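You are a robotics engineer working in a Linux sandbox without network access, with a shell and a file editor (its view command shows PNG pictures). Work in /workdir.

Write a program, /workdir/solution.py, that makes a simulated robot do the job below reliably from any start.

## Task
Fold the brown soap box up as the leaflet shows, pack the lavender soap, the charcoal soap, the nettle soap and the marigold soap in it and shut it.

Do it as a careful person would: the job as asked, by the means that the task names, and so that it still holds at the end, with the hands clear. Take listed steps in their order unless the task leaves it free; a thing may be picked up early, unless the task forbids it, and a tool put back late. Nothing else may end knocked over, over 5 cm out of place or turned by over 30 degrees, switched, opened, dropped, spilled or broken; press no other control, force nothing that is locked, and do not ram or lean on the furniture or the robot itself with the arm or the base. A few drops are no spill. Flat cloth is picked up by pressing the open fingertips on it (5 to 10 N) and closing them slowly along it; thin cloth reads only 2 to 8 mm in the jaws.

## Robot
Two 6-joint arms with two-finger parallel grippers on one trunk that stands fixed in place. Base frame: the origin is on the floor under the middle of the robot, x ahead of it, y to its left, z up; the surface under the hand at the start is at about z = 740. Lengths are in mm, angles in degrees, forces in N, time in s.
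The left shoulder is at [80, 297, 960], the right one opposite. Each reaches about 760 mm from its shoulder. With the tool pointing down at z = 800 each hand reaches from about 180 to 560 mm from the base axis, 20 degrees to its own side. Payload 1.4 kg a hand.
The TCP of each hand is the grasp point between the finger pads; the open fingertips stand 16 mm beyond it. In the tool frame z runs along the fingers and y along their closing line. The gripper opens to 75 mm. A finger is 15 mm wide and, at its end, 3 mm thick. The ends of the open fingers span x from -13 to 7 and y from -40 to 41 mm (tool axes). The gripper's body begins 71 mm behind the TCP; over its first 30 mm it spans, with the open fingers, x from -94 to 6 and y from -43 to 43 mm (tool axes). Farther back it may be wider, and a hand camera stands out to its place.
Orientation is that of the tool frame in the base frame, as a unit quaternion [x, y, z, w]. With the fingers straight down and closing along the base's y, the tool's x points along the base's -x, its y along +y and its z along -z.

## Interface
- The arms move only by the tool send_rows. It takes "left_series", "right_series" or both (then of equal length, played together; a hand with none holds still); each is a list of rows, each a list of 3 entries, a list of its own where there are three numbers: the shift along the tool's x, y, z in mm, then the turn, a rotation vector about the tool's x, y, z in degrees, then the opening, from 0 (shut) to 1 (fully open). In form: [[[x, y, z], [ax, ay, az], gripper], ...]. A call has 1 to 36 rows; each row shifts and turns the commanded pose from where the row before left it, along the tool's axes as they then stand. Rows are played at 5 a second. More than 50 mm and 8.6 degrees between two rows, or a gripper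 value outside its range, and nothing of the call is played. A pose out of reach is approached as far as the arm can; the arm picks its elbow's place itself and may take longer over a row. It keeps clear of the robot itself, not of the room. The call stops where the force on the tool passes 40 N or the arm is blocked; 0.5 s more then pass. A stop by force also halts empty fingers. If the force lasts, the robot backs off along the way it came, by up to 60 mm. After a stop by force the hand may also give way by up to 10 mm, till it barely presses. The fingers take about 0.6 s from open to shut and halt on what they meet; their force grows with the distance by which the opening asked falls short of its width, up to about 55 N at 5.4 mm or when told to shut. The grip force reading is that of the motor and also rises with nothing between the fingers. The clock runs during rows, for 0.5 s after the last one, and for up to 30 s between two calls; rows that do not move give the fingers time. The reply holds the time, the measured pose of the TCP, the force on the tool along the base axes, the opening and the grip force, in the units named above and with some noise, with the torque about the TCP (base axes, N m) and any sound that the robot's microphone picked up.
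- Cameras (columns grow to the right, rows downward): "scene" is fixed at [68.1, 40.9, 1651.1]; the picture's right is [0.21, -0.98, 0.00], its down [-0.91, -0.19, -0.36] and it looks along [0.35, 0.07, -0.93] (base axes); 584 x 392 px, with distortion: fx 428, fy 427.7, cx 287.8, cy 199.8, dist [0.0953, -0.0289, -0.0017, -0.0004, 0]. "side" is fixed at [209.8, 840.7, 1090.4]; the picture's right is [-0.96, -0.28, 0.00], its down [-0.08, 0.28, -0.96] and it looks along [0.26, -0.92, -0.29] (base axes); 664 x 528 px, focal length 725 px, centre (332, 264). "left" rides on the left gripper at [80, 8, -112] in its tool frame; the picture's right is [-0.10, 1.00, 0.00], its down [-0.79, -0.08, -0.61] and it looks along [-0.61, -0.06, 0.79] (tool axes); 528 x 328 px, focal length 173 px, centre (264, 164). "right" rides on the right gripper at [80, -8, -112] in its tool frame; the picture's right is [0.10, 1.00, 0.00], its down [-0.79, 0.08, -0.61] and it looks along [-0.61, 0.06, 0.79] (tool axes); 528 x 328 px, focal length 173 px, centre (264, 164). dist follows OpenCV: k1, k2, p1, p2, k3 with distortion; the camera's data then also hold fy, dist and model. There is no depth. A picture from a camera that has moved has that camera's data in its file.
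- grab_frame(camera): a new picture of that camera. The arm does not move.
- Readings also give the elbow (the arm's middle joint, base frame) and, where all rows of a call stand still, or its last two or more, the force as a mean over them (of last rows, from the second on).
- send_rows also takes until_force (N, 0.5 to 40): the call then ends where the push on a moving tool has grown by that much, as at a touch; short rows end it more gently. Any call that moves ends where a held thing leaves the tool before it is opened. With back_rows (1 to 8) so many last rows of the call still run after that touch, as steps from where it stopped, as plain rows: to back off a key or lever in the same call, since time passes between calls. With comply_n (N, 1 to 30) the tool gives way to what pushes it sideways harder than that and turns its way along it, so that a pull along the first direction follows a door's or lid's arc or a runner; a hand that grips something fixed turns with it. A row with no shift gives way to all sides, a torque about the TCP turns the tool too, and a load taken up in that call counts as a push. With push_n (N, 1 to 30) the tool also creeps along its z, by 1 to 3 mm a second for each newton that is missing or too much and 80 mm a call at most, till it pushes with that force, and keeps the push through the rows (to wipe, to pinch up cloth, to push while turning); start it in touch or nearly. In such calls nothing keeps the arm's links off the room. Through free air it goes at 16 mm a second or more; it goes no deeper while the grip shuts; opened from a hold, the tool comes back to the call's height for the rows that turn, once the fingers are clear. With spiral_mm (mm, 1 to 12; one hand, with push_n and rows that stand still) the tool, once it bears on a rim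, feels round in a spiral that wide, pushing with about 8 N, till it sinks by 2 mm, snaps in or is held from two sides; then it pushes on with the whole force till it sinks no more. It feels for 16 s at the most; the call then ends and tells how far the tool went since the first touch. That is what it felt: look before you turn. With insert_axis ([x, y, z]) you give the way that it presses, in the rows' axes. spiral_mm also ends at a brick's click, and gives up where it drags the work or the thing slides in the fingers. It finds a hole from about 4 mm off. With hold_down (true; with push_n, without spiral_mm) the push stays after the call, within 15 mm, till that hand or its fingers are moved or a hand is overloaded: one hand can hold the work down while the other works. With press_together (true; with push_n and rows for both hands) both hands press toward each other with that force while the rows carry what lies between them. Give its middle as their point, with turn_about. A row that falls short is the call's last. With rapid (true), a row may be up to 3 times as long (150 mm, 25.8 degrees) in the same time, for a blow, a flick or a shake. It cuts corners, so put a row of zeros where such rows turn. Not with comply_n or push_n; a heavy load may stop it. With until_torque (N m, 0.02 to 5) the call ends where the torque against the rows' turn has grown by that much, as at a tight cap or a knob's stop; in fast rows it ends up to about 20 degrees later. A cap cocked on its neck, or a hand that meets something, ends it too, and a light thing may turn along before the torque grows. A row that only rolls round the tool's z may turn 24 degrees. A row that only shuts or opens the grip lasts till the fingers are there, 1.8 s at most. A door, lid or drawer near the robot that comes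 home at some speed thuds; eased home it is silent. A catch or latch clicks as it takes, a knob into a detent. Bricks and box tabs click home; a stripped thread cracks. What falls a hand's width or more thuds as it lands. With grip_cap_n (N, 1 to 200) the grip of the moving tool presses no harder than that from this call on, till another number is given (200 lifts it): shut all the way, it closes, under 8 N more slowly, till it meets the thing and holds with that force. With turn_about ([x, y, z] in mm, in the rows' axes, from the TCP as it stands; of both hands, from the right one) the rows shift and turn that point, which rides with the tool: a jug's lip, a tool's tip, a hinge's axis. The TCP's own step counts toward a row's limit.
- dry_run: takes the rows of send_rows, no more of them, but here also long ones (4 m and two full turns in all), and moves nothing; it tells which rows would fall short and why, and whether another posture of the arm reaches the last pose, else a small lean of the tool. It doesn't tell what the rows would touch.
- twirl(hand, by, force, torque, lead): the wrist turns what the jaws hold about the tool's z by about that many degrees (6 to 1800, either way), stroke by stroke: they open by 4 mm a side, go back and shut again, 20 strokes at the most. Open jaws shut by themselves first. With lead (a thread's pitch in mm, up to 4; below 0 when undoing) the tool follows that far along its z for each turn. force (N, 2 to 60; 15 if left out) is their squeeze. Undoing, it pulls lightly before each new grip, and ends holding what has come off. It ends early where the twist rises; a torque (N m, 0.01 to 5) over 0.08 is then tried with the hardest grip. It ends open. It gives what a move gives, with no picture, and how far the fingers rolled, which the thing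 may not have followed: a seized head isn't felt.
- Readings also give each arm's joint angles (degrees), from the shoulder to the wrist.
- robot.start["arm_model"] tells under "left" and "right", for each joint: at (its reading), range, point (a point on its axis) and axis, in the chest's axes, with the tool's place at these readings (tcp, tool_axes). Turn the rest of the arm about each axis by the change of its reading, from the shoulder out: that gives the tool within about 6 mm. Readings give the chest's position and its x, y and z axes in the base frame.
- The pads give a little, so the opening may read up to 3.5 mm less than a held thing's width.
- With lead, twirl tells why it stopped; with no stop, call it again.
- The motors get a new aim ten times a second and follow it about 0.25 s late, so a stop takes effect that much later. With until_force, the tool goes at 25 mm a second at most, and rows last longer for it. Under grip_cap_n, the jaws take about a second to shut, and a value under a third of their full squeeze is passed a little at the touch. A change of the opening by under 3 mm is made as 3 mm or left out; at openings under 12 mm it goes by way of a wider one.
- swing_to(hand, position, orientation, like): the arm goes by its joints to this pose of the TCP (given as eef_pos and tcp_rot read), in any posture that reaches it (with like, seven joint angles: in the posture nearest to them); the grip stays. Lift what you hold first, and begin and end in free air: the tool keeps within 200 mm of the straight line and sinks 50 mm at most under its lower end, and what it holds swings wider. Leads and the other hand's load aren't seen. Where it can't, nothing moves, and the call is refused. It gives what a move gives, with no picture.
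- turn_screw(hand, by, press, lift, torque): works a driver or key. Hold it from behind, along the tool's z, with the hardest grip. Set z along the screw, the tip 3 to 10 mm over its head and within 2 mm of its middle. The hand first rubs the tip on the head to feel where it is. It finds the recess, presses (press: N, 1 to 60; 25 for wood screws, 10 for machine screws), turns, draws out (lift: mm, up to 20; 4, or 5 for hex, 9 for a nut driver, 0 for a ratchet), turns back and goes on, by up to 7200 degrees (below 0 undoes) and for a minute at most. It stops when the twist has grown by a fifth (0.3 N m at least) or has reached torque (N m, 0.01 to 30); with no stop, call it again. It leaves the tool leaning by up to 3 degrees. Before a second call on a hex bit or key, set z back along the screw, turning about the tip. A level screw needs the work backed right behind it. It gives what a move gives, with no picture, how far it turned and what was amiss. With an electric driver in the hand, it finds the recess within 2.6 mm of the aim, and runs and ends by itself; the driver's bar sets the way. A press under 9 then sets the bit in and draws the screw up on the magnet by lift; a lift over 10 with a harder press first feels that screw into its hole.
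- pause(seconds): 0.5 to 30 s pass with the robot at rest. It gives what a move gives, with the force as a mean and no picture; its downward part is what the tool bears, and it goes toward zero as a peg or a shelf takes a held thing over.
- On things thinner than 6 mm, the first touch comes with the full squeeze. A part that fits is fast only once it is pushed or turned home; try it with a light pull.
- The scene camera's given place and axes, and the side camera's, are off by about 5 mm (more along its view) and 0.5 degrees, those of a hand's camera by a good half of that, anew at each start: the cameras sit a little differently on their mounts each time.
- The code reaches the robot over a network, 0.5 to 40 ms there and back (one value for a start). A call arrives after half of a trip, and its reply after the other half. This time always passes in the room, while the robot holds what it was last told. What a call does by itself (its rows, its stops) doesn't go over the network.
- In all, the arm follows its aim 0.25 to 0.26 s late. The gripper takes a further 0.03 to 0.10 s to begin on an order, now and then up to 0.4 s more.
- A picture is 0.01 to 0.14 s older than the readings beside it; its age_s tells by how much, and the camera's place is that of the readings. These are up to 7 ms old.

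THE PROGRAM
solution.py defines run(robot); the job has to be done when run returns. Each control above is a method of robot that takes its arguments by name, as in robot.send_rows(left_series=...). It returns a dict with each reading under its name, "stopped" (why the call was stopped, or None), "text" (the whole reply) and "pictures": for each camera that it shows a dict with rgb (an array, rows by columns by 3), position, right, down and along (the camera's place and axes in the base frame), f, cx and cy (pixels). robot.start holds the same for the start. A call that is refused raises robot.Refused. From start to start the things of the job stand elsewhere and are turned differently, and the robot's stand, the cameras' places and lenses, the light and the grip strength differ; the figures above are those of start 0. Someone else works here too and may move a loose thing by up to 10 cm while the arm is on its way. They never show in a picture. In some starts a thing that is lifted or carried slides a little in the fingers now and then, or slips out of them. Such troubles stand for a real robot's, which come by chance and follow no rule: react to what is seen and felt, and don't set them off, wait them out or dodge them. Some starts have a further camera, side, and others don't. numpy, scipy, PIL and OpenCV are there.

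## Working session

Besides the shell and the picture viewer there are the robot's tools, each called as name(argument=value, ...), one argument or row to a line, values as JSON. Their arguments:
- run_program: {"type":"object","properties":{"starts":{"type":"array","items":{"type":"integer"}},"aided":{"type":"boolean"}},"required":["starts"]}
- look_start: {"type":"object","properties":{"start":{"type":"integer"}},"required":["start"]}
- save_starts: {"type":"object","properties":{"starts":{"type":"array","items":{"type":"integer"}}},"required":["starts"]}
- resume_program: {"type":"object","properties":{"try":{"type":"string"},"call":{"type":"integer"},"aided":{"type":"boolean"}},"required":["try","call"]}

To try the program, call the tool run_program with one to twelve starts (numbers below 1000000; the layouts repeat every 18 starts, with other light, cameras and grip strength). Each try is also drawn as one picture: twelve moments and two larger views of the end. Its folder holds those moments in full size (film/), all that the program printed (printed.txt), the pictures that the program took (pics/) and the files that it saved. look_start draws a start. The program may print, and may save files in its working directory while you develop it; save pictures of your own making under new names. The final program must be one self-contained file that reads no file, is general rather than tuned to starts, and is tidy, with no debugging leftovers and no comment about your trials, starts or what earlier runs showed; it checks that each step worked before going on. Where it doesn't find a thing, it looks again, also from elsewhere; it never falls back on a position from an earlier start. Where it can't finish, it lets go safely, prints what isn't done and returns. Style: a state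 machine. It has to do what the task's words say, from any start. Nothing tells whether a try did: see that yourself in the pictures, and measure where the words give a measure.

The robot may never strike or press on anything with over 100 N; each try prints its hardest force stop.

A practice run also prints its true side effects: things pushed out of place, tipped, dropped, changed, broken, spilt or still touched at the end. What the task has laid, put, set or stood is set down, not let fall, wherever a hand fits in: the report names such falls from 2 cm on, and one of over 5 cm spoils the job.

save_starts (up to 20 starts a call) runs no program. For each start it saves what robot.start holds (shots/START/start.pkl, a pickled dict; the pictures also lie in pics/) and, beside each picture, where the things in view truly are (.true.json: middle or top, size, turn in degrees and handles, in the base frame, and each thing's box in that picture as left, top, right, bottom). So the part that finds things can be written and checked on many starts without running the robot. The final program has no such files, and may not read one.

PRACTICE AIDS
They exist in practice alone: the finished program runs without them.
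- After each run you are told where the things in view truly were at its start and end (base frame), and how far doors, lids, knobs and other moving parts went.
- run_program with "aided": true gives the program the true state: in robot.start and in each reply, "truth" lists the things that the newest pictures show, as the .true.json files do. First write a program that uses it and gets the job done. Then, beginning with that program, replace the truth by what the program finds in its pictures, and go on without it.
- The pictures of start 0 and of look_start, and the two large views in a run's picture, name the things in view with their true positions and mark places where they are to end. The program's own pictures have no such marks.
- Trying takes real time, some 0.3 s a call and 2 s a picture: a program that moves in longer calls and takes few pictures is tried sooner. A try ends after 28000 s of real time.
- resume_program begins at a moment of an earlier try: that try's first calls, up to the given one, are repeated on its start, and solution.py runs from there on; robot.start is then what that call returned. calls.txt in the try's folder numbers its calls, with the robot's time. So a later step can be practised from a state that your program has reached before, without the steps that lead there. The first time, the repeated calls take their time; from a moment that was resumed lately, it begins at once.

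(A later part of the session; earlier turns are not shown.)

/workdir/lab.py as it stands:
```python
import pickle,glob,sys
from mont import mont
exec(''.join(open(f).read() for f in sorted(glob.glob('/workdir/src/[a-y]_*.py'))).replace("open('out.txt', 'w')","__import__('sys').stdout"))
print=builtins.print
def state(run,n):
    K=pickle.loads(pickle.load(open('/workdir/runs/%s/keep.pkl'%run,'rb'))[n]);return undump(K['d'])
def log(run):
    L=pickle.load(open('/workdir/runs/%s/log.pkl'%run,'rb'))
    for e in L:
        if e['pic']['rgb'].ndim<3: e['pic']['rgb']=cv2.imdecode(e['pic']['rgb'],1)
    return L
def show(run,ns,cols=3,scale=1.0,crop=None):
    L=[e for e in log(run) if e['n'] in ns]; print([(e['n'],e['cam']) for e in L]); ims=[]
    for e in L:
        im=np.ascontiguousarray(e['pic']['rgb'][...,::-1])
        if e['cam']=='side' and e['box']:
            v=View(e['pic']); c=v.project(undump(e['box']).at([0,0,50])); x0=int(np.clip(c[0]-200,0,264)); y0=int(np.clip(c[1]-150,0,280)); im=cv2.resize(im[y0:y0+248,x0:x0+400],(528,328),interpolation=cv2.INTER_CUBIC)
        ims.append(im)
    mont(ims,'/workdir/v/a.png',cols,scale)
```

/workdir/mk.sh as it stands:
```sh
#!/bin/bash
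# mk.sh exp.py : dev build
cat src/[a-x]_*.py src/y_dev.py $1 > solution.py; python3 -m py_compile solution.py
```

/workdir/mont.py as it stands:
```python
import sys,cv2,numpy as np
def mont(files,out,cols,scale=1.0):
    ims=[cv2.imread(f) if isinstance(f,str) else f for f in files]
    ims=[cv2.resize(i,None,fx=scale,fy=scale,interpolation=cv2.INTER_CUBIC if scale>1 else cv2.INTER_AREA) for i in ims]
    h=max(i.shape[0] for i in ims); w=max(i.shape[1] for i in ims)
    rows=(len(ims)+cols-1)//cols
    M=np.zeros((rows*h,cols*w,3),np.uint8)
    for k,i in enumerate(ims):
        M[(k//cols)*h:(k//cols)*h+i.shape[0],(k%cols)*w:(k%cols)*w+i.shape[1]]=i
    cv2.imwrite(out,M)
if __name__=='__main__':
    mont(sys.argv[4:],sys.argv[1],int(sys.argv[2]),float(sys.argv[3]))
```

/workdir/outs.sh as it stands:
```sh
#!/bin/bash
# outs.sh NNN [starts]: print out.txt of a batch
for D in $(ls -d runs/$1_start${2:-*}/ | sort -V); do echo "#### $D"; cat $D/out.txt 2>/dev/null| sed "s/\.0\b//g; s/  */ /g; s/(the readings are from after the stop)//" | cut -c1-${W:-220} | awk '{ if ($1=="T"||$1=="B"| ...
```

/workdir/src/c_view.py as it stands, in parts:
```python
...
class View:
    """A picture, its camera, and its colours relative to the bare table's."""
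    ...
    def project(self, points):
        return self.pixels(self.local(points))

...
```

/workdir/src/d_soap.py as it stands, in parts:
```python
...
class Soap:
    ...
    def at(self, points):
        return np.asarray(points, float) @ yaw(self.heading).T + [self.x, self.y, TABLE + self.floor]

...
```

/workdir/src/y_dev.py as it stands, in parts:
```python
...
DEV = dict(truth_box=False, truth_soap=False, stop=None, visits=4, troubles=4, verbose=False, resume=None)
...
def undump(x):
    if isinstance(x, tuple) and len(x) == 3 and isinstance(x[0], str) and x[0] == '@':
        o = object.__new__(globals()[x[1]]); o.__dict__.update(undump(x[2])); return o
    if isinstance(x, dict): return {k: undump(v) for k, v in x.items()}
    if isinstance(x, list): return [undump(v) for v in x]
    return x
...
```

run_program(
  starts=[3,9,0,10,14,17],
  aided=true,
)

```text
start 3: the program ran to its end; ended at 781 s after 490 calls; force stops 1, the hardest at 40 N; side effects: none; picture: runs/073_start3/film.png
truly, at the start (base frame, mm): brown soap box middle [341.0, -75.0, 741.0], turned -67.0 degrees; lavender soap middle [303.0, 152.0, 752.0], turned 151.0 degrees; brown soap box inside top [343.0, -74.0, 743.0], turned -67.0 degrees; charcoal soap middle [425.0, 133.0, 752.0], turned 111.0 degrees; nettle soap middle [539.0, -260.0, 752.0], turned -41.0 degrees; marigold soap middle [306.0, -329.0, 752.0], turned 45.0 degrees; brown soap box left side middle [299.0, 28.0, 741.0], turned to -0.0 degrees (shut 90.0, open 0.0); brown soap box left back ear middle [385.0, 63.0, 741.0], turned to 0.0 degrees (shut 90.0, open 0.0); brown soap box left front ear middle [211.0, -9.0, 741.0], turned to 0.0 degrees (shut 90.0, open 0.0); brown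 soap box left lid wing middle [473.0, 90.0, 741.0], turned to 0.0 degrees (shut 90.0, open 0.0); brown soap box back wall middle [428.0, -39.0, 741.0], turned to 0.0 degrees (shut 90.0, open 0.0); brown soap box right front ear middle [296.0, -214.0, 741.0], turned to 0.0 degrees (shut 90.0, open 0.0); brown soap box wall top middle [234.0, -120.0, 741.0], turned to 0.0 degrees (shut 90.0, open 0.0); brown soap box front wall middle [255.0, -111.0, 741.0], turned to 0.0 degrees (shut 90.0, open 0.0); brown soap box inner wall middle [213.0, -128.0, 741.0], turned to 0.0 degrees (shut 90.0, open 0.0); brown soap box right side middle [384.0, -178.0, 741.0], turned to 0.0 degrees (shut 90.0, open 0.0)
truly, at the end (base frame, mm): brown soap box middle [388.0, 8.0, 741.0], turned -95.0 degrees; lavender soap middle [507.0, 206.0, 752.0], turned -179.0 degrees; brown soap box inside top [390.0, 8.0, 743.0], turned -95.0 degrees; charcoal soap middle [519.0, 290.0, 752.0], turned -179.0 degrees; nettle soap middle [539.0, -260.0, 752.0], turned -41.0 degrees; marigold soap middle [306.0, -329.0, 752.0], turned 45.0 degrees; gift crate middle [308.0, 350.0, 756.0], turned -90.0 degrees; brown soap box left front ear middle [321.0, 84.0, 763.0], turned to 83.2 degrees (shut 90.0, open 0.0); brown soap box left side middle [396.0, 101.0, 761.0], turned to 84.8 degrees (shut 90.0, open 0.0); brown soap box right side middle [380.0, -85.0, 761.0], turned to 82.7 degrees (shut 90.0, open 0.0); brown soap box right front ear middle [308.0, -55.0, 764.0], turned to 82.4 degrees (shut 90.0, open 0.0); brown soap box inner wall middle [278.0, 18.0, 775.0], turned to 1.5 degrees (shut 90.0, open 0.0); brown soap box right back ear middle [457.0, -71.0, 763.0], turned to 76.1 degrees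 (shut 90.0, open 0.0); brown soap box left back ear middle [464.0, 73.0, 763.0], turned to 93.2 degrees (shut 90.0, open 0.0); brown soap box wall top middle [276.0, 18.0, 752.0], turned to 83.6 degrees (shut 90.0, open 0.0); brown soap box front wall middle [295.0, 17.0, 745.0], turned to 10.7 degrees (shut 90.0, open 0.0)
truly, parts that move: brown soap box left side turns from 90 (shut) to 0 (open) degrees: -0 at the start, -0.1 to 153.2 on the way, 84.8 at the end; brown soap box left back ear turns from 90 (shut) to 0 (open) degrees: 0 at the start, -49.2 to 172.1 on the way, 93.2 at the end; brown soap box left front ear turns from 90 (shut) to 0 (open) degrees: 0 at the start, -49.3 to 162.3 on the way, 83.2 at the end; brown soap box left lid wing turns from 90 (shut) to 0 (open) degrees: 0 at the start, 0 to 0.1 on the way, 0.1 at the end; brown soap box back wall turns from 90 (shut) to 0 (open) degrees: 0 at the start, 0 to 87.4 on the way, 31.9 at the end; brown soap box right front ear turns from 90 (shut) to 0 (open) degrees: 0 at the start, -30.2 to 159.5 on the way, 82.4 at the end; brown soap box wall top turns from 90 (shut) to 0 (open) degrees: 0 at the start, 0 to 148.2 on the way, 83.6 at the end; brown soap box front wall turns from 90 (shut) to 0 (open) degrees: 0 at the start, -0.4 to 72.8 on the way, 10.7 at the end

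start 9: the program ran to its end; ended at 665 s after 424 calls; force stops 0; side effects: none; picture: runs/073_start9/film.png
truly, at the start (base frame, mm): brown soap box middle [374.0, 34.0, 741.0], turned -86.0 degrees; lavender soap middle [606.0, 240.0, 752.0], turned -57.0 degrees; brown soap box inside top [376.0, 34.0, 743.0], turned -86.0 degrees; charcoal soap middle [328.0, 259.0, 752.0], turned 31.0 degrees; nettle soap middle [359.0, -174.0, 752.0], turned 147.0 degrees; marigold soap middle [561.0, -206.0, 752.0], turned 85.0 degrees; brown soap box right front ear middle [287.0, -84.0, 741.0], turned to 0.0 degrees (shut 90.0, open 0.0); brown soap box right side middle [382.0, -77.0, 741.0], turned to 0.0 degrees (shut 90.0, open 0.0); brown soap box left front ear middle [271.0, 138.0, 741.0], turned to 0.0 degrees (shut 90.0, open 0.0); brown soap box front wall middle [280.0, 27.0, 741.0], turned to -0.0 degrees (shut 90.0, open 0.0); brown soap box wall top middle [258.0, 25.0, 741.0], turned to -0.0 degrees (shut 90.0, open 0.0); brown soap box left side middle [366.0, 145.0, 741.0], turned to 0.0 degrees (shut 90.0, open 0.0); brown soap box inner wall middle [235.0, 24.0, 741.0], turned to -0.0 degrees (shut 90.0, open 0.0); brown soap box right back ear middle [475.0, -70.0, 741.0], turned to 0.0 degrees (shut 90.0, open 0.0); brown soap box back wall middle [467.0, 41.0, 741.0], turned to -0.0 degrees (shut 90.0, open 0.0); brown soap box left back ear middle [459.0, 151.0, 741.0], turned to 0.0 degrees (shut 90.0, open 0.0)
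truly, at the end (base frame, mm): brown soap box middle [390.0, 7.0, 741.0], turned -90.0 degrees; lavender soap middle [606.0, 240.0, 752.0], turned -57.0 degrees; brown soap box inside top [392.0, 7.0, 743.0], turned -90.0 degrees; charcoal soap middle [328.0, 259.0, 752.0], turned 31.0 degrees; nettle soap middle [361.0, -174.0, 752.0], turned -180.0 degrees; marigold soap middle [561.0, -206.0, 752.0], turned 85.0 degrees; gift crate middle [408.0, 450.0, 756.0], turned -90.0 degrees; brown soap box left front ear middle [316.0, 80.0, 767.0], turned to 81.7 degrees (shut 90.0, open 0.0); brown soap box left side middle [390.0, 104.0, 760.0], turned to 73.8 degrees (shut 90.0, open 0.0); brown soap box right side middle [390.0, -86.0, 761.0], turned to 86.7 degrees (shut 90.0, open 0.0); brown soap box right front ear middle [316.0, -62.0, 762.0], turned to 82.5 degrees (shut 90.0, open 0.0); brown soap box left back ear middle [459.0, 82.0, 766.0], turned to 94.2 degrees (shut 90.0, open 0.0); brown soap box inner wall middle [286.0, 6.0, 778.0], turned to 0.8 degrees (shut 90.0, open 0.0); brown soap box wall top middle [280.0, 6.0, 757.0], turned to 88.6 degrees (shut 90.0, open 0.0); brown soap box right back ear middle [460.0, -64.0, 762.0], turned to 92.7 degrees (shut 90.0, open 0.0); brown soap box front wall middle [297.0, 6.0, 747.0], turned to 17.6 degrees (shut 90.0, open 0.0)
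truly, parts that move: brown soap box right front ear turns from 90 (shut) to 0 (open) degrees: 0 at the start, -52.3 to 159.8 on the way, 82.5 at the end; brown soap box right side turns from 90 (shut) to 0 (open) degrees: 0 at the start, 0 to 154 on the way, 86.7 at the end; brown soap box left front ear turns from 90 (shut) to 0 (open) degrees: 0 at the start, -77.9 to 159.5 on the way, 81.7 at the end; brown soap box front wall turns from 90 (shut) to 0 (open) degrees: -0 at the start, -0.4 to 76.8 on the way, 17.6 at the end; brown soap box wall top turns from 90 (shut) to 0 (open) degrees: -0 at the start, -0 to 157.2 on the way, 88.6 at the end; brown soap box left side turns from 90 (shut) to 0 (open) degrees: 0 at the start, 0 to 160.8 on the way, 73.8 at the end; brown soap box inner wall turns from 90 (shut) to 0 (open) degrees: -0 at the start, -1.4 to 15 on the way, 0.8 at the end; brown soap box right back ear turns from 90 (shut) to 0 (open) degrees: 0 at the start, -52.3 to 172.1 on the way, 92.7 at the end

start 0: the program ran to its end; ended at 748 s after 482 calls; force stops 0; side effects: none; picture: runs/073_start0/film.png
truly, at the start (base frame, mm): brown soap box middle [325.0, 96.0, 741.0], turned -82.0 degrees; lavender soap middle [343.0, 277.0, 752.0], turned 17.0 degrees; brown soap box inside top [326.0, 96.0, 743.0], turned -82.0 degrees; charcoal soap middle [444.0, 305.0, 752.0], turned -85.0 degrees; nettle soap middle [276.0, -133.0, 752.0], turned -134.0 degrees; marigold soap middle [426.0, -130.0, 752.0], turned 116.0 degrees; brown soap box right side middle [341.0, -14.0, 741.0], turned to 0.0 degrees (shut 90.0, open 0.0); brown soap box right front ear middle [247.0, -28.0, 741.0], turned to 0.0 degrees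 (shut 90.0, open 0.0); brown soap box right back ear middle [433.0, 0.0, 741.0], turned to 0.0 degrees (shut 90.0, open 0.0); brown soap box front wall middle [232.0, 82.0, 741.0], turned to -0.0 degrees (shut 90.0, open 0.0); brown soap box left side middle [308.0, 206.0, 741.0], turned to 0.0 degrees (shut 90.0, open 0.0); brown soap box wall top middle [209.0, 79.0, 741.0], turned to 0.0 degrees (shut 90.0, open 0.0); brown soap box inner wall middle [187.0, 75.0, 741.0], turned to 0.0 degrees (shut 90.0, open 0.0); brown soap box back wall middle [417.0, 110.0, 741.0], turned to -0.0 degrees (shut 90.0, open 0.0); brown soap box left front ear middle [214.0, 192.0, 741.0], turned to 0.0 degrees (shut 90.0, open 0.0); brown soap box left back ear middle [400.0, 219.0, 741.0], turned to 0.0 degrees (shut 90.0, open 0.0)
truly, at the end (base frame, mm): brown soap box middle [393.0, 58.0, 741.0], turned -90.0 degrees; lavender soap middle [289.0, 303.0, 752.0], turned 0.0 degrees; brown soap box inside top [394.0, 58.0, 743.0], turned -90.0 degrees; charcoal soap middle [444.0, 305.0, 752.0], turned -85.0 degrees; nettle soap middle [276.0, -133.0, 752.0], turned -134.0 degrees; marigold soap middle [426.0, -130.0, 752.0], turned 116.0 degrees; gift crate middle [308.0, 500.0, 756.0], turned -90.0 degrees; brown soap box left front ear middle [319.0, 128.0, 763.0], turned to 81.1 degrees (shut 90.0, open 0.0); brown soap box left side middle [393.0, 152.0, 761.0], turned to 84.9 degrees (shut 90.0, open 0.0); brown soap box left back ear middle [463.0, 129.0, 763.0], turned to 92.4 degrees (shut 90.0, open 0.0); brown soap box inner wall middle [280.0, 59.0, 776.0], turned to 16.4 degrees (shut 90.0, open 0.0); brown soap box wall top middle [280.0, 59.0, 754.0], turned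 to 62.5 degrees (shut 90.0, open 0.0); brown soap box front wall middle [299.0, 59.0, 746.0], turned to 13.1 degrees (shut 90.0, open 0.0); brown soap box left lid wing middle [564.0, 159.0, 796.0], turned to 7.2 degrees (shut 90.0, open 0.0); brown soap box right side middle [392.0, -34.0, 761.0], turned to 86.6 degrees (shut 90.0, open 0.0); brown soap box right front ear middle [319.0, -10.0, 762.0], turned to 83.4 degrees (shut 90.0, open 0.0)
truly, parts that move: brown soap box right side turns from 90 (shut) to 0 (open) degrees: 0 at the start, 0 to 160.7 on the way, 86.6 at the end; brown soap box right front ear turns from 90 (shut) to 0 (open) degrees: 0 at the start, -77.1 to 163.2 on the way, 83.4 at the end; brown soap box right back ear turns from 90 (shut) to 0 (open) degrees: 0 at the start, -77.1 to 172 on the way, 77.9 at the end; brown soap box front wall turns from 90 (shut) to 0 (open) degrees: -0 at the start, -0.4 to 90.7 on the way, 13.1 at the end; brown soap box left side turns from 90 (shut) to 0 (open) degrees: 0 at the start, 0 to 160 on the way, 84.9 at the end; brown soap box wall top turns from 90 (shut) to 0 (open) degrees: 0 at the start, 0 to 114.6 on the way, 62.5 at the end; brown soap box inner wall turns from 90 (shut) to 0 (open) degrees: 0 at the start, -0.3 to 41.7 on the way, 16.4 at the end; brown soap box back wall turns from 90 (shut) to 0 (open) degrees: -0 at the start, -0.5 to 85.6 on the way, 29.4 at the end

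start 10: the program ran to its end; ended at 600 s after 403 calls; force stops 1, the hardest at 40 N; side effects: none; picture: runs/073_start10/film.png
truly, at the start (base frame, mm): brown soap box middle [312.0, -22.0, 741.0], turned -102.0 degrees; lavender soap middle [292.0, 223.0, 752.0], turned 30.0 degrees; brown soap box inside top [314.0, -23.0, 743.0], turned -102.0 degrees; charcoal soap middle [417.0, 204.0, 752.0], turned -22.0 degrees; nettle soap middle [445.0, -217.0, 752.0], turned -42.0 degrees; marigold soap middle [310.0, -324.0, 752.0], turned 60.0 degrees; brown soap box left side middle [336.0, 86.0, 741.0], turned to 0.0 degrees (shut 90.0, open 0.0); brown soap box right side middle [289.0, -131.0, 741.0], turned to 0.0 degrees (shut 90.0, open 0.0); brown soap box right back ear middle [380.0, -151.0, 741.0], turned to 0.0 degrees (shut 90.0, open 0.0); brown soap box left front ear middle [243.0, 106.0, 741.0], turned to 0.0 degrees (shut 90.0, open 0.0); brown soap box left back ear middle [427.0, 66.0, 741.0], turned to 0.0 degrees (shut 90.0, open 0.0); brown soap box right front ear middle [196.0, -111.0, 741.0], turned to 0.0 degrees (shut 90.0, open 0.0); brown soap box back wall middle [404.0, -42.0, 741.0], turned to -0.0 degrees (shut 90.0, open 0.0); brown soap box front wall middle [221.0, -3.0, 741.0], turned to -0.0 degrees (shut 90.0, open 0.0); brown soap box wall top middle [198.0, 2.0, 741.0], turned to 0.0 degrees (shut 90.0, open 0.0); brown soap box inner wall middle [176.0, 7.0, 741.0], turned to 0.0 degrees (shut 90.0, open 0.0)
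truly, at the end (base frame, mm): brown soap box middle [411.0, -223.0, 741.0], turned -165.0 degrees; lavender soap middle [292.0, 223.0, 752.0], turned 30.0 degrees; brown soap box inside top [412.0, -224.0, 743.0], turned -165.0 degrees; charcoal soap middle [417.0, 204.0, 752.0], turned -22.0 degrees; nettle soap middle [345.0, -391.0, 752.0], turned -102.0 degrees; marigold soap middle [296.0, -334.0, 752.0], turned 54.0 degrees; gift crate middle [308.0, 400.0, 756.0], turned -90.0 degrees; box leaflet middle [717.0, 21.0, 873.0], turned -96.0 degrees; brown soap box left side middle [501.0, -199.0, 761.0], turned to 85.6 degrees (shut 90.0, open 0.0); brown soap box left lid wing middle [552.0, -359.0, 801.0], turned to 0.5 degrees (shut 90.0, open 0.0); brown soap box left back ear middle [498.0, -274.0, 762.0], turned to 86.1 degrees (shut 90.0, open 0.0); brown soap box left front ear middle [459.0, -133.0, 763.0], turned to 82.4 degrees (shut 90.0, open 0.0); brown soap box back wall middle [434.0, -310.0, 752.0], turned to 32.5 degrees (shut 90.0, open 0.0); brown soap box lid middle [454.0, -383.0, 799.0], turned to -0.5 degrees (shut 90.0, open 0.0); brown soap box front wall middle [388.0, -136.0, 754.0], turned to 37.6 degrees (shut 90.0, open 0.0); brown soap box inner wall middle [387.0, -130.0, 789.0], turned to 26.3 degrees (shut 90.0, open 0.0)
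truly, parts that move: brown soap box left side turns from 90 (shut) to 0 (open) degrees: 0 at the start, -0.1 to 160.8 on the way, 85.6 at the end; brown soap box right side turns from 90 (shut) to 0 (open) degrees: 0 at the start, -0.1 to 161.1 on the way, 86.8 at the end; brown soap box right back ear turns from 90 (shut) to 0 (open) degrees: 0 at the start, -78.9 to 172.1 on the way, 93.2 at the end; brown soap box left front ear turns from 90 (shut) to 0 (open) degrees: 0 at the start, -77 to 159.9 on the way, 82.4 at the end; brown soap box left back ear turns from 90 (shut) to 0 (open) degrees: 0 at the start, -77 to 172 on the way, 86.1 at the end; brown soap box right front ear turns from 90 (shut) to 0 (open) degrees: 0 at the start, -78.8 to 161.6 on the way, 82.5 at the end; brown soap box back wall turns from 90 (shut) to 0 (open) degrees: -0 at the start, -0 to 84.5 on the way, 32.5 at the end; brown soap box front wall turns from 90 (shut) to 0 (open) degrees: -0 at the start, -0 to 89.6 on the way, 37.6 at the end

start 14: the program ran to its end; ended at 1067 s after 690 calls; force stops 1, the hardest at 40 N; side effects: none; picture: runs/073_start14/film.png
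truly, at the start (base frame, mm): brown soap box middle [372.0, -44.0, 741.0], turned -82.0 degrees; lavender soap middle [393.0, 221.0, 752.0], turned -177.0 degrees; brown soap box inside top [374.0, -44.0, 743.0], turned -82.0 degrees; charcoal soap middle [570.0, 206.0, 752.0], turned -120.0 degrees; nettle soap middle [306.0, -292.0, 752.0], turned 117.0 degrees; marigold soap middle [553.0, -248.0, 752.0], turned -21.0 degrees; brown soap box right front ear middle [293.0, -166.0, 741.0], turned to 0.0 degrees (shut 90.0, open 0.0); brown soap box right side middle [387.0, -154.0, 741.0], turned to 0.0 degrees (shut 90.0, open 0.0); brown soap box left front ear middle [263.0, 53.0, 741.0], turned to 0.0 degrees (shut 90.0, open 0.0); brown soap box front wall middle [279.0, -56.0, 741.0], turned to -0.0 degrees (shut 90.0, open 0.0); brown soap box wall top middle [256.0, -60.0, 741.0], turned to -0.0 degrees (shut 90.0, open 0.0); brown soap box inner wall middle [234.0, -63.0, 741.0], turned to -0.0 degrees (shut 90.0, open 0.0); brown soap box left side middle [357.0, 66.0, 741.0], turned to 0.0 degrees (shut 90.0, open 0.0); brown soap box right back ear middle [479.0, -141.0, 741.0], turned to 0.0 degrees (shut 90.0, open 0.0); brown soap box back wall middle [465.0, -31.0, 741.0], turned to -0.0 degrees (shut 90.0, open 0.0); brown soap box left back ear middle [449.0, 79.0, 741.0], turned to 0.0 degrees (shut 90.0, open 0.0)
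truly, at the end (base frame, mm): brown soap box middle [339.0, -5.0, 741.0], turned -92.0 degrees; lavender soap middle [368.0, 39.0, 755.0], turned 87.0 degrees; brown soap box inside top [341.0, -5.0, 743.0], turned -92.0 degrees; charcoal soap middle [307.0, 40.0, 755.0], turned -92.0 degrees; nettle soap middle [366.0, -55.0, 755.0], turned -94.0 degrees; marigold soap middle [304.0, -52.0, 755.0], turned 88.0 degrees; brown soap box lid middle [350.0, -5.0, 806.0], turned to 69.9 degrees (shut 90.0, open 0.0); brown soap box lid flap middle [272.0, -2.0, 824.0], turned to 47.8 degrees (shut 90.0, open 0.0); brown soap box wall top middle [268.0, -2.0, 781.0], turned to 86.9 degrees (shut 90.0, open 0.0); brown soap box front wall middle [265.0, -2.0, 761.0], turned to 89.2 degrees (shut 90.0, open 0.0); brown soap box left lid wing middle [345.0, 82.0, 793.0], turned to 87.9 degrees (shut 90.0, open 0.0); brown soap box back wall middle [414.0, -8.0, 761.0], turned to 88.9 degrees (shut 90.0, open 0.0); brown soap box left side middle [343.0, 86.0, 761.0], turned to 90.6 degrees (shut 90.0, open 0.0); brown soap box right lid wing middle [338.0, -93.0, 793.0], turned to 86.1 degrees (shut 90.0, open 0.0); brown soap box right side middle [335.0, -97.0, 761.0], turned to 88.7 degrees (shut 90.0, open 0.0); gift crate middle [408.0, 400.0, 756.0], turned -90.0 degrees
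truly, parts that move: brown soap box right front ear turns from 90 (shut) to 0 (open) degrees: 0 at the start, -22.9 to 160.4 on the way, 89.5 at the end; brown soap box right side turns from 90 (shut) to 0 (open) degrees: 0 at the start, 0 to 144.8 on the way, 88.7 at the end; brown soap box left front ear turns from 90 (shut) to 0 (open) degrees: 0 at the start, -52.9 to 162.2 on the way, 89.5 at the end; brown soap box front wall turns from 90 (shut) to 0 (open) degrees: -0 at the start, -0 to 91 on the way, 89.2 at the end; brown soap box wall top turns from 90 (shut) to 0 (open) degrees: -0 at the start, -0.7 to 98.7 on the way, 86.9 at the end; brown soap box inner wall turns from 90 (shut) to 0 (open) degrees: -0 at the start, -0.8 to 119.8 on the way, 92.1 at the end; brown soap box left side turns from 90 (shut) to 0 (open) degrees: 0 at the start, 0 to 154.2 on the way, 90.6 at the end; brown soap box right back ear turns from 90 (shut) to 0 (open) degrees: 0 at the start, -22.9 to 172 on the way, 89.4 at the end

start 17: the program ran to its end; ended at 1062 s after 713 calls; force stops 0; side effects: none; picture: runs/073_start17/film.png
truly, at the start (base frame, mm): brown soap box middle [475.0, -24.0, 741.0], turned -86.0 degrees; lavender soap middle [366.0, 171.0, 752.0], turned 121.0 degrees; brown soap box inside top [477.0, -24.0, 743.0], turned -86.0 degrees; charcoal soap middle [590.0, 177.0, 752.0], turned 156.0 degrees; nettle soap middle [520.0, -225.0, 752.0], turned 0.0 degrees; marigold soap middle [517.0, -344.0, 752.0], turned 93.0 degrees; brown soap box left front ear middle [373.0, 80.0, 741.0], turned to 0.0 degrees (shut 90.0, open 0.0); brown soap box inner wall middle [337.0, -34.0, 741.0], turned to 0.0 degrees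 (shut 90.0, open 0.0); brown soap box wall top middle [359.0, -32.0, 741.0], turned to 0.0 degrees (shut 90.0, open 0.0); brown soap box front wall middle [382.0, -31.0, 741.0], turned to -0.0 degrees (shut 90.0, open 0.0); brown soap box right front ear middle [388.0, -142.0, 741.0], turned to 0.0 degrees (shut 90.0, open 0.0); brown soap box left side middle [467.0, 87.0, 741.0], turned to 0.0 degrees (shut 90.0, open 0.0); brown soap box right side middle [483.0, -135.0, 741.0], turned to 0.0 degrees (shut 90.0, open 0.0); brown soap box left back ear middle [560.0, 93.0, 741.0], turned to 0.0 degrees (shut 90.0, open 0.0); brown soap box back wall middle [569.0, -18.0, 741.0], turned to -0.0 degrees (shut 90.0, open 0.0); brown soap box right back ear middle [576.0, -128.0, 741.0], turned to 0.0 degrees (shut 90.0, open 0.0)
truly, at the end (base frame, mm): brown soap box middle [384.0, -6.0, 741.0], turned -87.0 degrees; lavender soap middle [400.0, 37.0, 755.0], turned 89.0 degrees; brown soap box inside top [386.0, -6.0, 743.0], turned -87.0 degrees; charcoal soap middle [344.0, 36.0, 755.0], turned 92.0 degrees; nettle soap middle [399.0, -48.0, 755.0], turned 92.0 degrees; marigold soap middle [346.0, -49.0, 755.0], turned -86.0 degrees; gift crate middle [458.0, 400.0, 756.0], turned -90.0 degrees; brown soap box right lid wing middle [393.0, -93.0, 773.0], turned to 86.6 degrees (shut 90.0, open 0.0); brown soap box right side middle [389.0, -97.0, 761.0], turned to 88.8 degrees (shut 90.0, open 0.0); brown soap box right front ear middle [317.0, -77.0, 761.0], turned to 89.5 degrees (shut 90.0, open 0.0); brown soap box left lid wing middle [383.0, 82.0, 773.0], turned to 87.3 degrees (shut 90.0, open 0.0); brown soap box left side middle [379.0, 86.0, 761.0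], turned to 90.2 degrees (shut 90.0, open 0.0); brown soap box left front ear middle [309.0, 57.0, 761.0], turned to 89.5 degrees (shut 90.0, open 0.0); brown soap box lid flap middle [311.0, -10.0, 784.0], turned to 41.2 degrees (shut 90.0, open 0.0); brown soap box left back ear middle [451.0, 68.0, 761.0], turned to 89.3 degrees (shut 90.0, open 0.0); brown soap box right back ear middle [459.0, -71.0, 761.0], turned to 89.1 degrees (shut 90.0, open 0.0)
truly, parts that move: brown soap box left front ear turns from 90 (shut) to 0 (open) degrees: 0 at the start, -60.2 to 156.6 on the way, 89.5 at the end; brown soap box inner wall turns from 90 (shut) to 0 (open) degrees: 0 at the start, -0.1 to 120.3 on the way, 91.3 at the end; brown soap box wall top turns from 90 (shut) to 0 (open) degrees: 0 at the start, 0 to 98.6 on the way, 87.7 at the end; brown soap box front wall turns from 90 (shut) to 0 (open) degrees: -0 at the start, -0 to 91.1 on the way, 89.2 at the end; brown soap box right front ear turns from 90 (shut) to 0 (open) degrees: 0 at the start, -63.5 to 160.3 on the way, 89.5 at the end; brown soap box left side turns from 90 (shut) to 0 (open) degrees: 0 at the start, 0 to 156.4 on the way, 90.2 at the end; brown soap box right side turns from 90 (shut) to 0 (open) degrees: 0 at the start, 0 to 157.3 on the way, 88.8 at the end; brown soap box left back ear turns from 90 (shut) to 0 (open) degrees: 0 at the start, -60.2 to 172 on the way, 89.3 at the end
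```

```bash
cd /workdir; ./outs.sh 073
```

```text
#### runs/073_start0/

survey 324,97,9 edge 175 room [148. 612.] stations [329. 395. 345.]
off [-0.6 0.6 0.7]
 > carry_soap 43 lavender left (343,278,17) ->(285,305) (0, 0, 0) T 324,97,9 
 > raise_side 67 left T 324,97,9 LS=84 LFE=-36 LBE=-36 
 > raise_side 107 right T 323,96,10 RS=88 RFE=-38 RBE=-38 
 > shift_box 145 329 T 327,61,1 
 > fold_ear 162 left 1 T 327,61,1 LBE=93 
 > fold_ear 186 right 1 T 326,60,-0 RBE=94 
 > tip_tray 208 T 328,61,-0 B=9 
 > raise_back 228 T 328,61,-0 B=34 LW=8 
 > shift_box 240 395 T 392,59,-0 
 > fold_ear 253 left -1 T 391,66,-0 LFE=81 
 > fold_ear 269 right -1 T 392,60,2 FL=-18 RFE=84 
 > pry_front 285 T 392,61,2 F=23 T=33 RBE=85 
 > knead_front 301 T 391,61,1 T=47 
 > roll_front 321
 l 341 -77,40,28 1,0,-25 tip -96,42,34 rot 0,3,-1 F -7,1,34 w32 
 r 341 15,-37,3 -3,0,-14 tip 13,-39,1 rot -1,1,0 F 3,0,14 w0 
## TROUBLE 344 rolling_front the inner wall does not go down T 380,66,-13 F=46 T=55 I=19 RS=80 RBE=88 
 > shift_box 358 395 T 392,60,-0 
 > roll_front 372 T 393,61,-1 F=25 LS=76 RBE=77 ERR 4,0,-1 RBE+13
 > knead_front 398 T 392,61,-1 F=15 I=12 
 > roll_front 419
 ! 430 ['stopped in row 2 (left hand): the held thing left the tool; '] T 401,59,-4 F=24 T=62 I=17 ERR 4,-2,-1 
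 > knead_front 446 T 403,59,-6 F=13 LS=84 
 > shift_box 467 395 T 393,59,1 
GAVE UP kneading_front
#### runs/073_start3/

survey 341,-72,22 edge 155 room [148. 626.] stations [343. 395. 345.]
off [-0.3 2.8 -0.7]
 > carry_soap 49 lavender left (303,156,-29) ->(510,210) (0, 0, 6)
 > carry_soap 74 charcoal left (424,136,-69) ->(520,295) (0, 0, 6) T 341,-72,22 
 > turn_blank 106 T 341,-19,5 
 > raise_side 124 left T 341,-19,5 
 > raise_side 146 left T 341,-19,5 LS=84 LFE=-35 LBE=-35 
 > raise_side 185 right T 341,-19,5 RS=82 RFE=-14 RBE=-14 
 > fold_ear 226 left 1 T 340,-18,5 LBE=94 
 > fold_ear 248 right 1 T 340,-19,5 RBE=95 
 > tip_tray 270 T 341,-20,5 B=9 
 > raise_back 292 T 341,-20,5 B=35 RW=6 
 > shift_box 303 395 T 392,0,0 
 > fold_ear 317 left -1 T 390,6,-1 LFE=83 
 > fold_ear 333 right -1 T 391,5,0 RFE=82 
 > pry_front 348
 ! 352 ['stopped in row 9 (left hand): the force on the tool passed its limit at 40 N ; ']
 l 352 -162,25,0 0,0,-3 tip -167,23,3 rot -1,0,0 F 0,2,-1 w75 
 r 352 15,-37,3 -5,0,-26 tip 17,-32,9 rot 2,0,0 F -1,0,1 w0 
## TROUBLE 355 raising_front stopped in row 9 (left hand): the force on the tool passed i T 390,5,0 RBE=87 ERR RBE+13
 > pry_front 368 T 389,5,0 F=16 T=36 
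 > knead_front 384 T 387,5,0 T=50 RBE=83 
 > roll_front 404 T 387,7,-1 T=84 RBE=78 
 > knead_front 430 T 389,8,-4 
 > knead_front 450 T 389,9,-5 
 > knead_front 470 T 389,10,-6 
GAVE UP kneading_front
#### runs/073_start9/

survey 377,38,4 edge 215 room [175. 661.] stations [360 395 345]
off [ 3.1 4.3 -0.3]
 > carry_soap 43 nettle right (361,-171,-34) ->(360,-170) (0, 0, 0) T 377,38,4 
 > raise_side 68 left T 377,38,4 LS=87 LFE=-38 LBE=-38 
 > raise_side 107 right T 376,37,4 RS=86 RFE=-36 RBE=-36 
 > shift_box 144 360 T 360,10,-0 
 > fold_ear 156 left 1 T 359,12,1 LBE=95 
 > fold_ear 177 right 1 T 358,11,1 RBE=94 
 > tip_tray 200 T 360,11,1 B=9 
 > raise_back 220 T 359,11,1 B=34 LW=9 
 > shift_box 232 395 T 393,7,-0 ERR FL-14
 > fold_ear 245 left -1 T 391,13,-0 LFE=82 ERR FL-14
 > fold_ear 260 right -1 T 390,6,-1 RFE=83 
 > pry_front 276 T 389,6,-1 F=22 T=36 
 > knead_front 292 T 387,6,-1 F=14 T=52 
 > roll_front 311
 ! 323 ['stopped in row 3 (left hand): the held thing left the tool; '] T 393,4,-4 F=22 T=65 ERR FL-14
 > knead_front 338 T 396,5,-6 F=12 ERR FL-14
 > shift_box 360 395 T 395,9,-0 FL=-20 LS=88 
 > roll_front 377
 l 392 -71,40,23 0,0,-2 tip -62,38,14 rot -1,-2,-1 F 1,-2,0 w0 
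 r 392 15,-37,3 -3,0,-14 tip 5,-44,1 rot -2,2,0 F 3,0,16 w0 
## TROUBLE 395 rolling_front no card between the fingers T 365,-14,-1 F=18 T=89 FL=-26 LS=74 RS=80 
 > shift_box 408 395 T 393,11,-0 FL=-20 RS=87 
GAVE UP rolling_front
#### runs/073_start10/

survey 314,-21,-12 edge 160 room [148. 603.] stations [320. 395. 345.]
off [1.8 1.2 0.1] T 314,-21,-12 
 > turn_blank 54 T 325,-5,-3 
 > raise_side 71 left
 ! 80 ['stopped in row 10 (left hand): the force on the tool passed its limit at 40 N ; ']
 l 80 -8,122,1 0,-3,-1 tip -7,137,3 rot 1,0,0 F 0,1,0 w30 
 r 80 -8,-10,3 0,0,-25 tip -9,-4,10 rot 2,1,0 F 0,0,2 w0 
## TROUBLE 83 raising_sides stopped in row 10 (left hand): the force on the tool passed T 325,-5,-3 LS=8 
 > raise_side 96 left T 325,-4,-3 LS=86 LFE=-38 LBE=-38 
 > raise_side 132 right T 324,-7,-2 RS=87 RFE=-38 RBE=-38 
 > fold_ear 173 left 1 T 324,-7,-2 LBE=94 
 > fold_ear 195 right 1 T 323,-8,-2 RBE=94 
 > tip_tray 217 T 324,-8,-2 B=8 
 > raise_back 239 T 324,-8,-2 B=34 RW=8 
 > shift_box 253 395 T 393,1,0 
 > fold_ear 269 left -1 T 393,3,-2 LFE=83 
 > fold_ear 284 right -1 T 393,-1,-1 RFE=83 
 > pry_front 300 T 395,-4,0 F=21 T=32 LBE=88 
 > knead_front 316 T 394,-4,0 T=47 
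 > roll_front 337
 l 357 15,37,3 -3,0,-14 tip 13,38,2 rot 1,1,0 F 1,1,16 w0 
 r 357 -77,-40,28 1,0,-25 tip -96,-43,33 rot -1,3,0 F -5,1,30 w32 
## TROUBLE 360 rolling_front the inner wall does not go down T 413,-222,-75 F=38 T=55 I=26 ERR 1019,218,75 F-21 T-29
 > shift_box 373 395
 l 379 -1139,346,175 tip -1138,344,175 rot 0,0,0 F 1,-1,0 w75 
 r 379 0,-91,16 tip -635,-176,29 rot 9,-63,0 F 0,-1,8 w0 
## TROUBLE 382 rolling_front no card between the fingers T 413,-222,-75 ERR 1019,218,75 F-21 T-29
 > shift_box 394 395
 l 400 -1139,346,175 tip -1138,346,172 rot 0,0,0 F 1,0,0 w75 
 r 400 0,-91,16 tip -624,-175,41 rot 9,-67,0 F 0,-1,4 w0 
## TROUBLE 403 rolling_front no card between the fingers
#### runs/073_start14/

survey 371,-42,8 edge 210 room [170. 658.] stations [360 395 345]
off [-1.1 1.9 -0.4] T 371,-42,8 
 > raise_side 54 left
 ! 72 ['stopped in row 2 (right hand): the force on the tool passed its limit at 40 N ; ']
 l 72 -8,110,18 0,-7,6 tip -7,128,12 rot 2,0,1 F 2,-3,1 w30 
 r 72 -8,-30,3 0,0,-20 tip -7,-29,8 rot 1,1,-1 F -4,0,1 w0 
## TROUBLE 75 raising_sides stopped in row 2 (right hand): the force on the tool passed T 371,-45,7 LS=5 
 > raise_side 87 left
 ! 93 ['stopped in row 6 (left hand): the arm was blocked (hand on something outside); ']
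 l 93 -8,125,21 0,-15,1 tip -9,135,20 rot 2,0,-1 F 1,0,0 w46 
 r 93 -8,-10,3 0,6,-25 tip -9,-8,8 rot 1,1,0 F 1,0,0 w0 
## TROUBLE 96 raising_sides stopped in row 6 (left hand): the arm was blocked (hand on s T 371,-44,7 LS=12 
 > raise_side 108 left T 370,-44,7 LS=86 LFE=-36 LBE=-36 
 > raise_side 141 right T 370,-44,7 RS=80 RFE=-9 RBE=-9 
 > shift_box 179 360 T 361,-12,-1 
 > fold_ear 193 left 1 T 361,-12,-1 LBE=95 
 > fold_ear 215 right 1 T 360,-12,-1 RBE=94 
 > tip_tray 238 T 362,-12,-1 B=8 
 > raise_back 260 T 362,-12,-1 B=34 RW=9 
 > shift_box 273 395 T 393,-9,-0 
 > fold_ear 289 left -1 T 393,-4,-2 LFE=84 
 > fold_ear 305 right -1 T 393,-5,-1 RFE=83 
 > pry_front 321 T 391,-6,-1 
 > pry_front 337 T 390,-6,-1 
 > pry_front 353 T 390,-6,-0 F=20 T=37 I=4 
 > knead_front 369 T 388,-6,-0 T=47 
 > roll_front 388
 ! 409 ['heard: click, click'] T 388,-6,1 F=89 T=79 I=100 LS=91 LFE=90 RS=91 RFE=90 ERR T+13
 > seat_front 417 T 388,-6,1 T=89 I=90 ERR T+13
 > shift_box 432 345 T 343,-12,-1 ERR T+17
 > carry_soap 453 lavender left (393,225,2) ->(382,30) (0, 180, 0) T 343,-12,-1 LBE=87 ERR T+17
 > carry_soap 484 nettle right (303,-295,-64) ->(381,-56) (0, 0, 0) T 343,-12,-1 RBE=86 ERR T+16 RBE+14
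 > carry_soap 508 marigold right (552,-249,-20) ->(321,-55) (0, 0, 12) T 343,-12,-1 ERR T+16 RFE+20 RBE+14
 > carry_soap 534 charcoal left (570,209,59) ->(321,31) (180, 180, 0) T 343,-12,-1 ERR T+16 LFE+18 LBE+13 RFE+22
 > fold_flap 562 T 346,-9,-0 FL=66 ERR T+16 LFE+18 RFE+22
 > fold_wings 588 T 354,0,-5 L=31 FL=48 LW=68 RW=56 ERR T+16 LBE+13 RFE+26 RBE+15
 > lower_lid 611 T 347,3,-7 B=36 LBE=94 ERR T+16 RFE+22 RBE+17
 > shift_box 629 345 T 342,-2,-1 ERR T+16 LBE+14 RBE+19
 > lower_lid 647 T 338,-3,-2 B=89 L=70 FL=48 LW=88 RW=86 ERR LBE+14 RBE+19
 > tuck_flap 666
 ! 669 ["right hand out of reach, : row 11 (row 11: the arm would meet the robot's body; short by 3 mm and 1 degrees)"]
 l 669 37,28,67 tip 38,28,68 rot 0,0,0 F 1,-1,2 w0 
 r 669 -100,-20,100 tip -101,-22,104 rot 1,0,-1 F -1,-1,0 w0 
## TROUBLE 672 tucking a pose is out of reach T 338,-3,-2 LBE=110 RBE=108 
 > tuck_flap 683
 ! 687 ["right hand out of reach, : row 4 (row 4: the arm would meet the robot's body; short by 7 mm and 0 degrees)"]
 l 687 37,28,67 tip 39,29,68 rot 0,-1,0 F 0,2,1 w0 
 r 687 -96,-20,53 tip -96,-20,63 rot 0,0,0 F -2,-3,3 w0 
## TROUBLE 690 tucking a pose is out of reach
#### runs/073_start17/

survey 479,-21,4 edge 265 room [225. 763.] stations [360. 443. 350.]
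off [4.2 2.8 0.2]
 > carry_soap 43 charcoal left (593,182,-22) ->(590,190) (0, 0, 24) T 479,-21,4 
 > raise_side 70 left T 479,-21,4 LS=88 LFE=-37 LBE=-37 
 > raise_side 108 right T 479,-23,4 RS=4 
 > raise_side 136 right T 479,-23,4 RS=88 RFE=-37 RBE=-37 
 > shift_box 174 360 T 362,-20,-1 
 > fold_ear 190 left 1 T 361,-18,-1 LBE=94 
 > fold_ear 214 right 1 T 360,-19,-1 RBE=95 
 > tip_tray 237 T 363,-19,-1 B=9 
 > raise_back 258 T 363,-19,-1 B=34 RW=8 
 > shift_box 272 443 T 440,-17,0 FL=-16 
 > fold_ear 288 left -1 T 438,-12,1 LFE=80 ERR LW-14
 > fold_ear 304 right -1 T 436,-20,0 RFE=82 
 > pry_front 319 T 436,-22,0 F=22 T=38 
 > knead_front 335 T 435,-22,0 F=26 T=45 LBE=87 
 > roll_front 355
 ! 376 ['heard: click, click'] T 437,-24,1 F=89 T=76 I=102 LS=90 LFE=90 RS=90 RFE=90 ERR T+30
 > seat_front 384 T 437,-24,1 T=90 I=89 ERR T+30 LW-14 RW-14
 > shift_box 399 350 T 351,-21,-1 ERR T+33 LW-14
 > carry_soap 414 lavender left (368,176,-59) ->(389,20) (0, 180, 0) T 351,-21,-1 ERR T+33 LW-14
 > carry_soap 438 nettle right (525,-224,-1) ->(386,-65) (0, 0, 6) T 351,-21,-1 RBE=86 ERR T+33 LW-16 RBE+16
 > carry_soap 465 charcoal left (588,190,-1) ->(328,22) (0, 180, 24) T 351,-21,-1 ERR T+33 LW-14 RBE+16
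 > carry_soap 491 marigold right (522,-345,-86) ->(327,-64) (0, 0, 0) T 351,-21,-1 ERR T+33 LW-14 RBE+16
 > fold_flap 519 T 354,-18,0 FL=66 ERR T+25
 > fold_wings 547
 ! 553 ['stopped in row 5 (right hand): the held thing left the tool; ']
 ! 560 ['the left forearm leant on something, up to 8 N'] T 368,-13,-3 L=26 FL=52 LW=69 RW=55 ERR T+27
 > shift_box 571 350 T 364,-12,-3 ERR T+26
 > lower_lid 589 T 363,-11,-4 I=126 B=41 FL=44 
 > lower_lid 607 T 356,-9,-5 B=88 L=70 FL=51 LW=88 RW=86 
 > tuck_flap 625 T 363,-10,-2 I=121 L=84 
 > tuck_flap 650 T 370,-8,0 B=87 L=88 FL=44 
 > tuck_flap 671 T 380,-6,2 
 > tuck_flap 691 T 388,-4,3 ERR LFE-14 RFE-14
GAVE UP tucking
```

```bash
cd /workdir
cat > e.py <<'E'
DEV.update(troubles=0, resume=('073_start0',321), verbose={'roll_front': lambda arm: ('right','side') if arm.name=='left' else None}, stop='raising_front', below=70)
E
./mk.sh e.py; ls runs/073_start0/pics | grep side | head -3;  ls runs/073_start9/pics | grep side | head -3; ls runs/073_start10/pics | grep side | head -3;
```

```text
000_side.json
000_side.png
384_side.json
000_side.json
000_side.png
435_side.json
000_side.json
000_side.png
097_side.json
```

resume_program(
  try="073_start0",
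  call=321,
  aided=true,
)

```text
start 0: the program ran to its end; ended at 523 s after 57 calls; force stops 0; side effects: soap box is still touched; soap box front is still touched; soap box inner is still touched; soap box right back ear is still touched; picture: runs/074_start0/film.png
truly, at the start (base frame, mm): brown soap box middle [325.0, 96.0, 741.0], turned -82.0 degrees; lavender soap middle [343.0, 277.0, 752.0], turned 17.0 degrees; brown soap box inside top [326.0, 96.0, 743.0], turned -82.0 degrees; charcoal soap middle [444.0, 305.0, 752.0], turned -85.0 degrees; nettle soap middle [276.0, -133.0, 752.0], turned -134.0 degrees; marigold soap middle [426.0, -130.0, 752.0], turned 116.0 degrees; brown soap box right side middle [341.0, -14.0, 741.0], turned to 0.0 degrees (shut 90.0, open 0.0); brown soap box right front ear middle [247.0, -28.0, 741.0], turned to 0.0 degrees (shut 90.0, open 0.0); brown soap box right back ear middle [433.0, 0.0, 741.0], turned to 0.0 degrees (shut 90.0, open 0.0); brown soap box front wall middle [232.0, 82.0, 741.0], turned to -0.0 degrees (shut 90.0, open 0.0); brown soap box left side middle [308.0, 206.0, 741.0], turned to 0.0 degrees (shut 90.0, open 0.0); brown soap box wall top middle [209.0, 79.0, 741.0], turned to 0.0 degrees (shut 90.0, open 0.0); brown soap box inner wall middle [187.0, 75.0, 741.0], turned to 0.0 degrees (shut 90.0, open 0.0); brown soap box back wall middle [417.0, 110.0, 741.0], turned to -0.0 degrees (shut 90.0, open 0.0); brown soap box left front ear middle [214.0, 192.0, 741.0], turned to 0.0 degrees (shut 90.0, open 0.0); brown soap box left back ear middle [400.0, 219.0, 741.0], turned to 0.0 degrees (shut 90.0, open 0.0)
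truly, at the end (base frame, mm): brown soap box middle [390.0, 60.0, 741.0], turned -90.0 degrees; lavender soap middle [289.0, 303.0, 752.0], turned 0.0 degrees; brown soap box inside top [392.0, 60.0, 743.0], turned -90.0 degrees; charcoal soap middle [444.0, 305.0, 752.0], turned -85.0 degrees; nettle soap middle [276.0, -133.0, 752.0], turned -134.0 degrees; marigold soap middle [426.0, -130.0, 752.0], turned 116.0 degrees; brown soap box left front ear middle [319.0, 127.0, 761.0], turned to 87.7 degrees (shut 90.0, open 0.0); brown soap box inner wall middle [327.0, 60.0, 781.0], turned to 11.8 degrees (shut 90.0, open 0.0); brown soap box wall top middle [305.0, 60.0, 779.0], turned to 95.2 degrees (shut 90.0, open 0.0); brown soap box right side middle [390.0, -32.0, 761.0], turned to 89.1 degrees (shut 90.0, open 0.0); brown soap box right back ear middle [464.0, -10.0, 761.0], turned to 81.6 degrees (shut 90.0, open 0.0); brown soap box front wall middle [309.0, 60.0, 760.0], turned to 68.1 degrees (shut 90.0, open 0.0); brown soap box back wall middle [482.0, 60.0, 751.0], turned to 28.2 degrees (shut 90.0, open 0.0); brown soap box left side middle [390.0, 152.0, 761.0], turned to 89.1 degrees (shut 90.0, open 0.0); brown soap box left back ear middle [460.0, 129.0, 761.0], turned to 92.6 degrees (shut 90.0, open 0.0); brown soap box lid middle [560.0, 60.0, 791.0], turned to -1.1 degrees (shut 90.0, open 0.0)
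truly, parts that move: brown soap box right side turns from 90 (shut) to 0 (open) degrees: 0 at the start, 0 to 160.7 on the way, 89.1 at the end; brown soap box right front ear turns from 90 (shut) to 0 (open) degrees: 0 at the start, -77.1 to 163.2 on the way, 88.2 at the end; brown soap box right back ear turns from 90 (shut) to 0 (open) degrees: 0 at the start, -77.1 to 172 on the way, 81.6 at the end; brown soap box front wall turns from 90 (shut) to 0 (open) degrees: -0 at the start, -0 to 90.7 on the way, 68.1 at the end; brown soap box left side turns from 90 (shut) to 0 (open) degrees: 0 at the start, 0 to 160 on the way, 89.1 at the end; brown soap box wall top turns from 90 (shut) to 0 (open) degrees: 0 at the start, 0 to 95.2 on the way, 95.2 at the end; brown soap box inner wall turns from 90 (shut) to 0 (open) degrees: 0 at the start, -0.3 to 14.8 on the way, 11.8 at the end; brown soap box back wall turns from 90 (shut) to 0 (open) degrees: -0 at the start, -0.5 to 85.6 on the way, 28.2 at the end
```

```bash
cd /workdir; ./outs.sh 074; python3 - <<'E'
from lab import *
L=log('074_start0'); print([(e['n'],e['cam'][0]) for e in L])
E
```

```text
#### runs/074_start0/

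 > roll_front 321
 l 327 -120,40,47 tip -123,42,45 rot 0,1,0 F -2,-1,-1 w0 [BW=31 FW=27 IW=2 LBE=93 LFE=81 LS=82 RBE=82 RFE=84 RS=88 WT=48 box=390,60,741/0/0]
 l 330 -99,40,60 2,0,-1 tip -96,41,61 rot 0,0,0 F -2,2,-1 w0 [FW=51 RFE=85 WT=52]
 l 333 -75,40,63 2,0,-2 tip -81,42,60 rot 0,1,0 F -4,2,2 w0 [FW=62 LFE=83 LS=81 RFE=87 WT=64]
 l 336 -56,40,59 2,0,-4 tip -60,42,58 rot 0,1,0 F -9,3,3 w0 [FW=80 IW=4 LFE=89 RFE=89 WT=69]
 l 339 -47,40,52 1,0,-4 tip -46,42,52 rot 0,0,0 F -3,-1,3 w10 [FW=91 IW=6 LFE=102 LS=84 RBE=81 RFE=90 WT=71]
 l 342 -44,40,45 1,0,-5 tip -33,40,48 rot 0,-3,0 F 1,-3,2 w44 [FW=89 IW=7 LFE=98 LS=86 RFE=89 WT=81]
 l 345 -89,40,34 0,0,-6 tip -87,39,43 rot 0,-1,0 F 2,-3,10 w44 [FW=78 IW=8 LFE=88 RFE=88 WT=84]
 l 348 -86,40,39 1,0,-9 tip -85,40,42 rot 0,0,0 F -2,0,10 w40 [FW=80 IW=7 RFE=89 WT=83]
 l 351 -86,40,39 1,0,-12 tip -85,40,42 rot 0,0,0 F -4,2,14 w40 []
 l 354 -86,40,38 1,0,-15 tip -85,40,42 rot 0,0,0 F -1,0,17 w40 []
 l 357 -86,40,38 1,0,-18 tip -85,40,41 rot 0,0,0 F -1,-1,21 w40 [WT=84]
 l 360 -86,40,37 1,0,-21 tip -86,40,41 rot 0,0,0 F -3,0,24 w40 [FW=79 RFE=88]
 l 363 -86,40,37 1,0,-24 tip -94,41,38 rot 0,2,0 F -4,-1,26 w40 [FW=68 IW=10 LFE=87 LS=88 RFE=87 WT=95]
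 l 366 -86,40,34 1,0,-24 tip -95,43,36 rot 0,2,-1 F -3,-2,26 w40 []
 l 369 -82,40,32 1,0,-25 tip -95,43,35 rot 1,2,-1 F -5,0,30 w36 [BW=29 IW=11 LFE=88 LS=89 RFE=88 RS=89]
 l 372 -77,40,29 1,0,-25 tip -95,43,34 rot 1,3,-1 F -8,0,33 w32 [BW=28 IW=12 RBE=82]
 l 375 -77,40,29 1,0,-25 tip -94,43,34 rot 1,3,-1 F -8,0,33 w32 []
 l 375 -77,40,29 1,0,-25 tip -94,43,34 rot 1,3,-1 F -8,0,33 w32 
 r 375 15,-37,3 -3,0,-14 tip 13,-40,1 rot -1,1,0 F 5,1,13 w0 
## TROUBLE 378 rolling_front the inner wall does not go down
[(326, 'r'), (327, 's'), (329, 'r'), (330, 's'), (332, 'r'), (333, 's'), (335, 'r'), (336, 's'), (338, 'r'), (339, 's'), (341, 'r'), (342, 's'), (344, 'r'), (345, 's'), (347, 'r'), (348, 's'), (350, 'r'), (351, 's'), (353, 'r'), (354, 's'), (356, 'r'), (357, 's'), (359, 'r'), (360, 's'), (362, 'r'), (363, 's'), (365, 'r'), (366, 's'), (368, 'r'), (369, 's'), (371, 'r'), (372, 's'), (374, 'r'), (375, 's'), (376, 'l'), (377, 'r'), (378, 's')]
```

```bash
cd /workdir; python3 - <<'E'
from lab import *
L={e['n']:e for e in log('074_start0')}
ims=[]
for n in (339,342,345,360,363,375):
    e=L[n]; v=View(e['pic']); c=v.project(undump(e['box']).at([-60,30,50])).astype(int); im=e['pic']['rgb'][...,::-1]
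    ims.append(cv2.resize(im[c[1]-60:c[1]+60,c[0]-80:c[0]+80],None,fx=3,fy=3,interpolation=cv2.INTER_CUBIC))
cv2.imwrite('v/a.png',(255*(np.vstack([np.hstack(ims[:3]),np.hstack(ims[3:])])/255)**0.7).astype(np.uint8))
E
```

```text
(no output)
```

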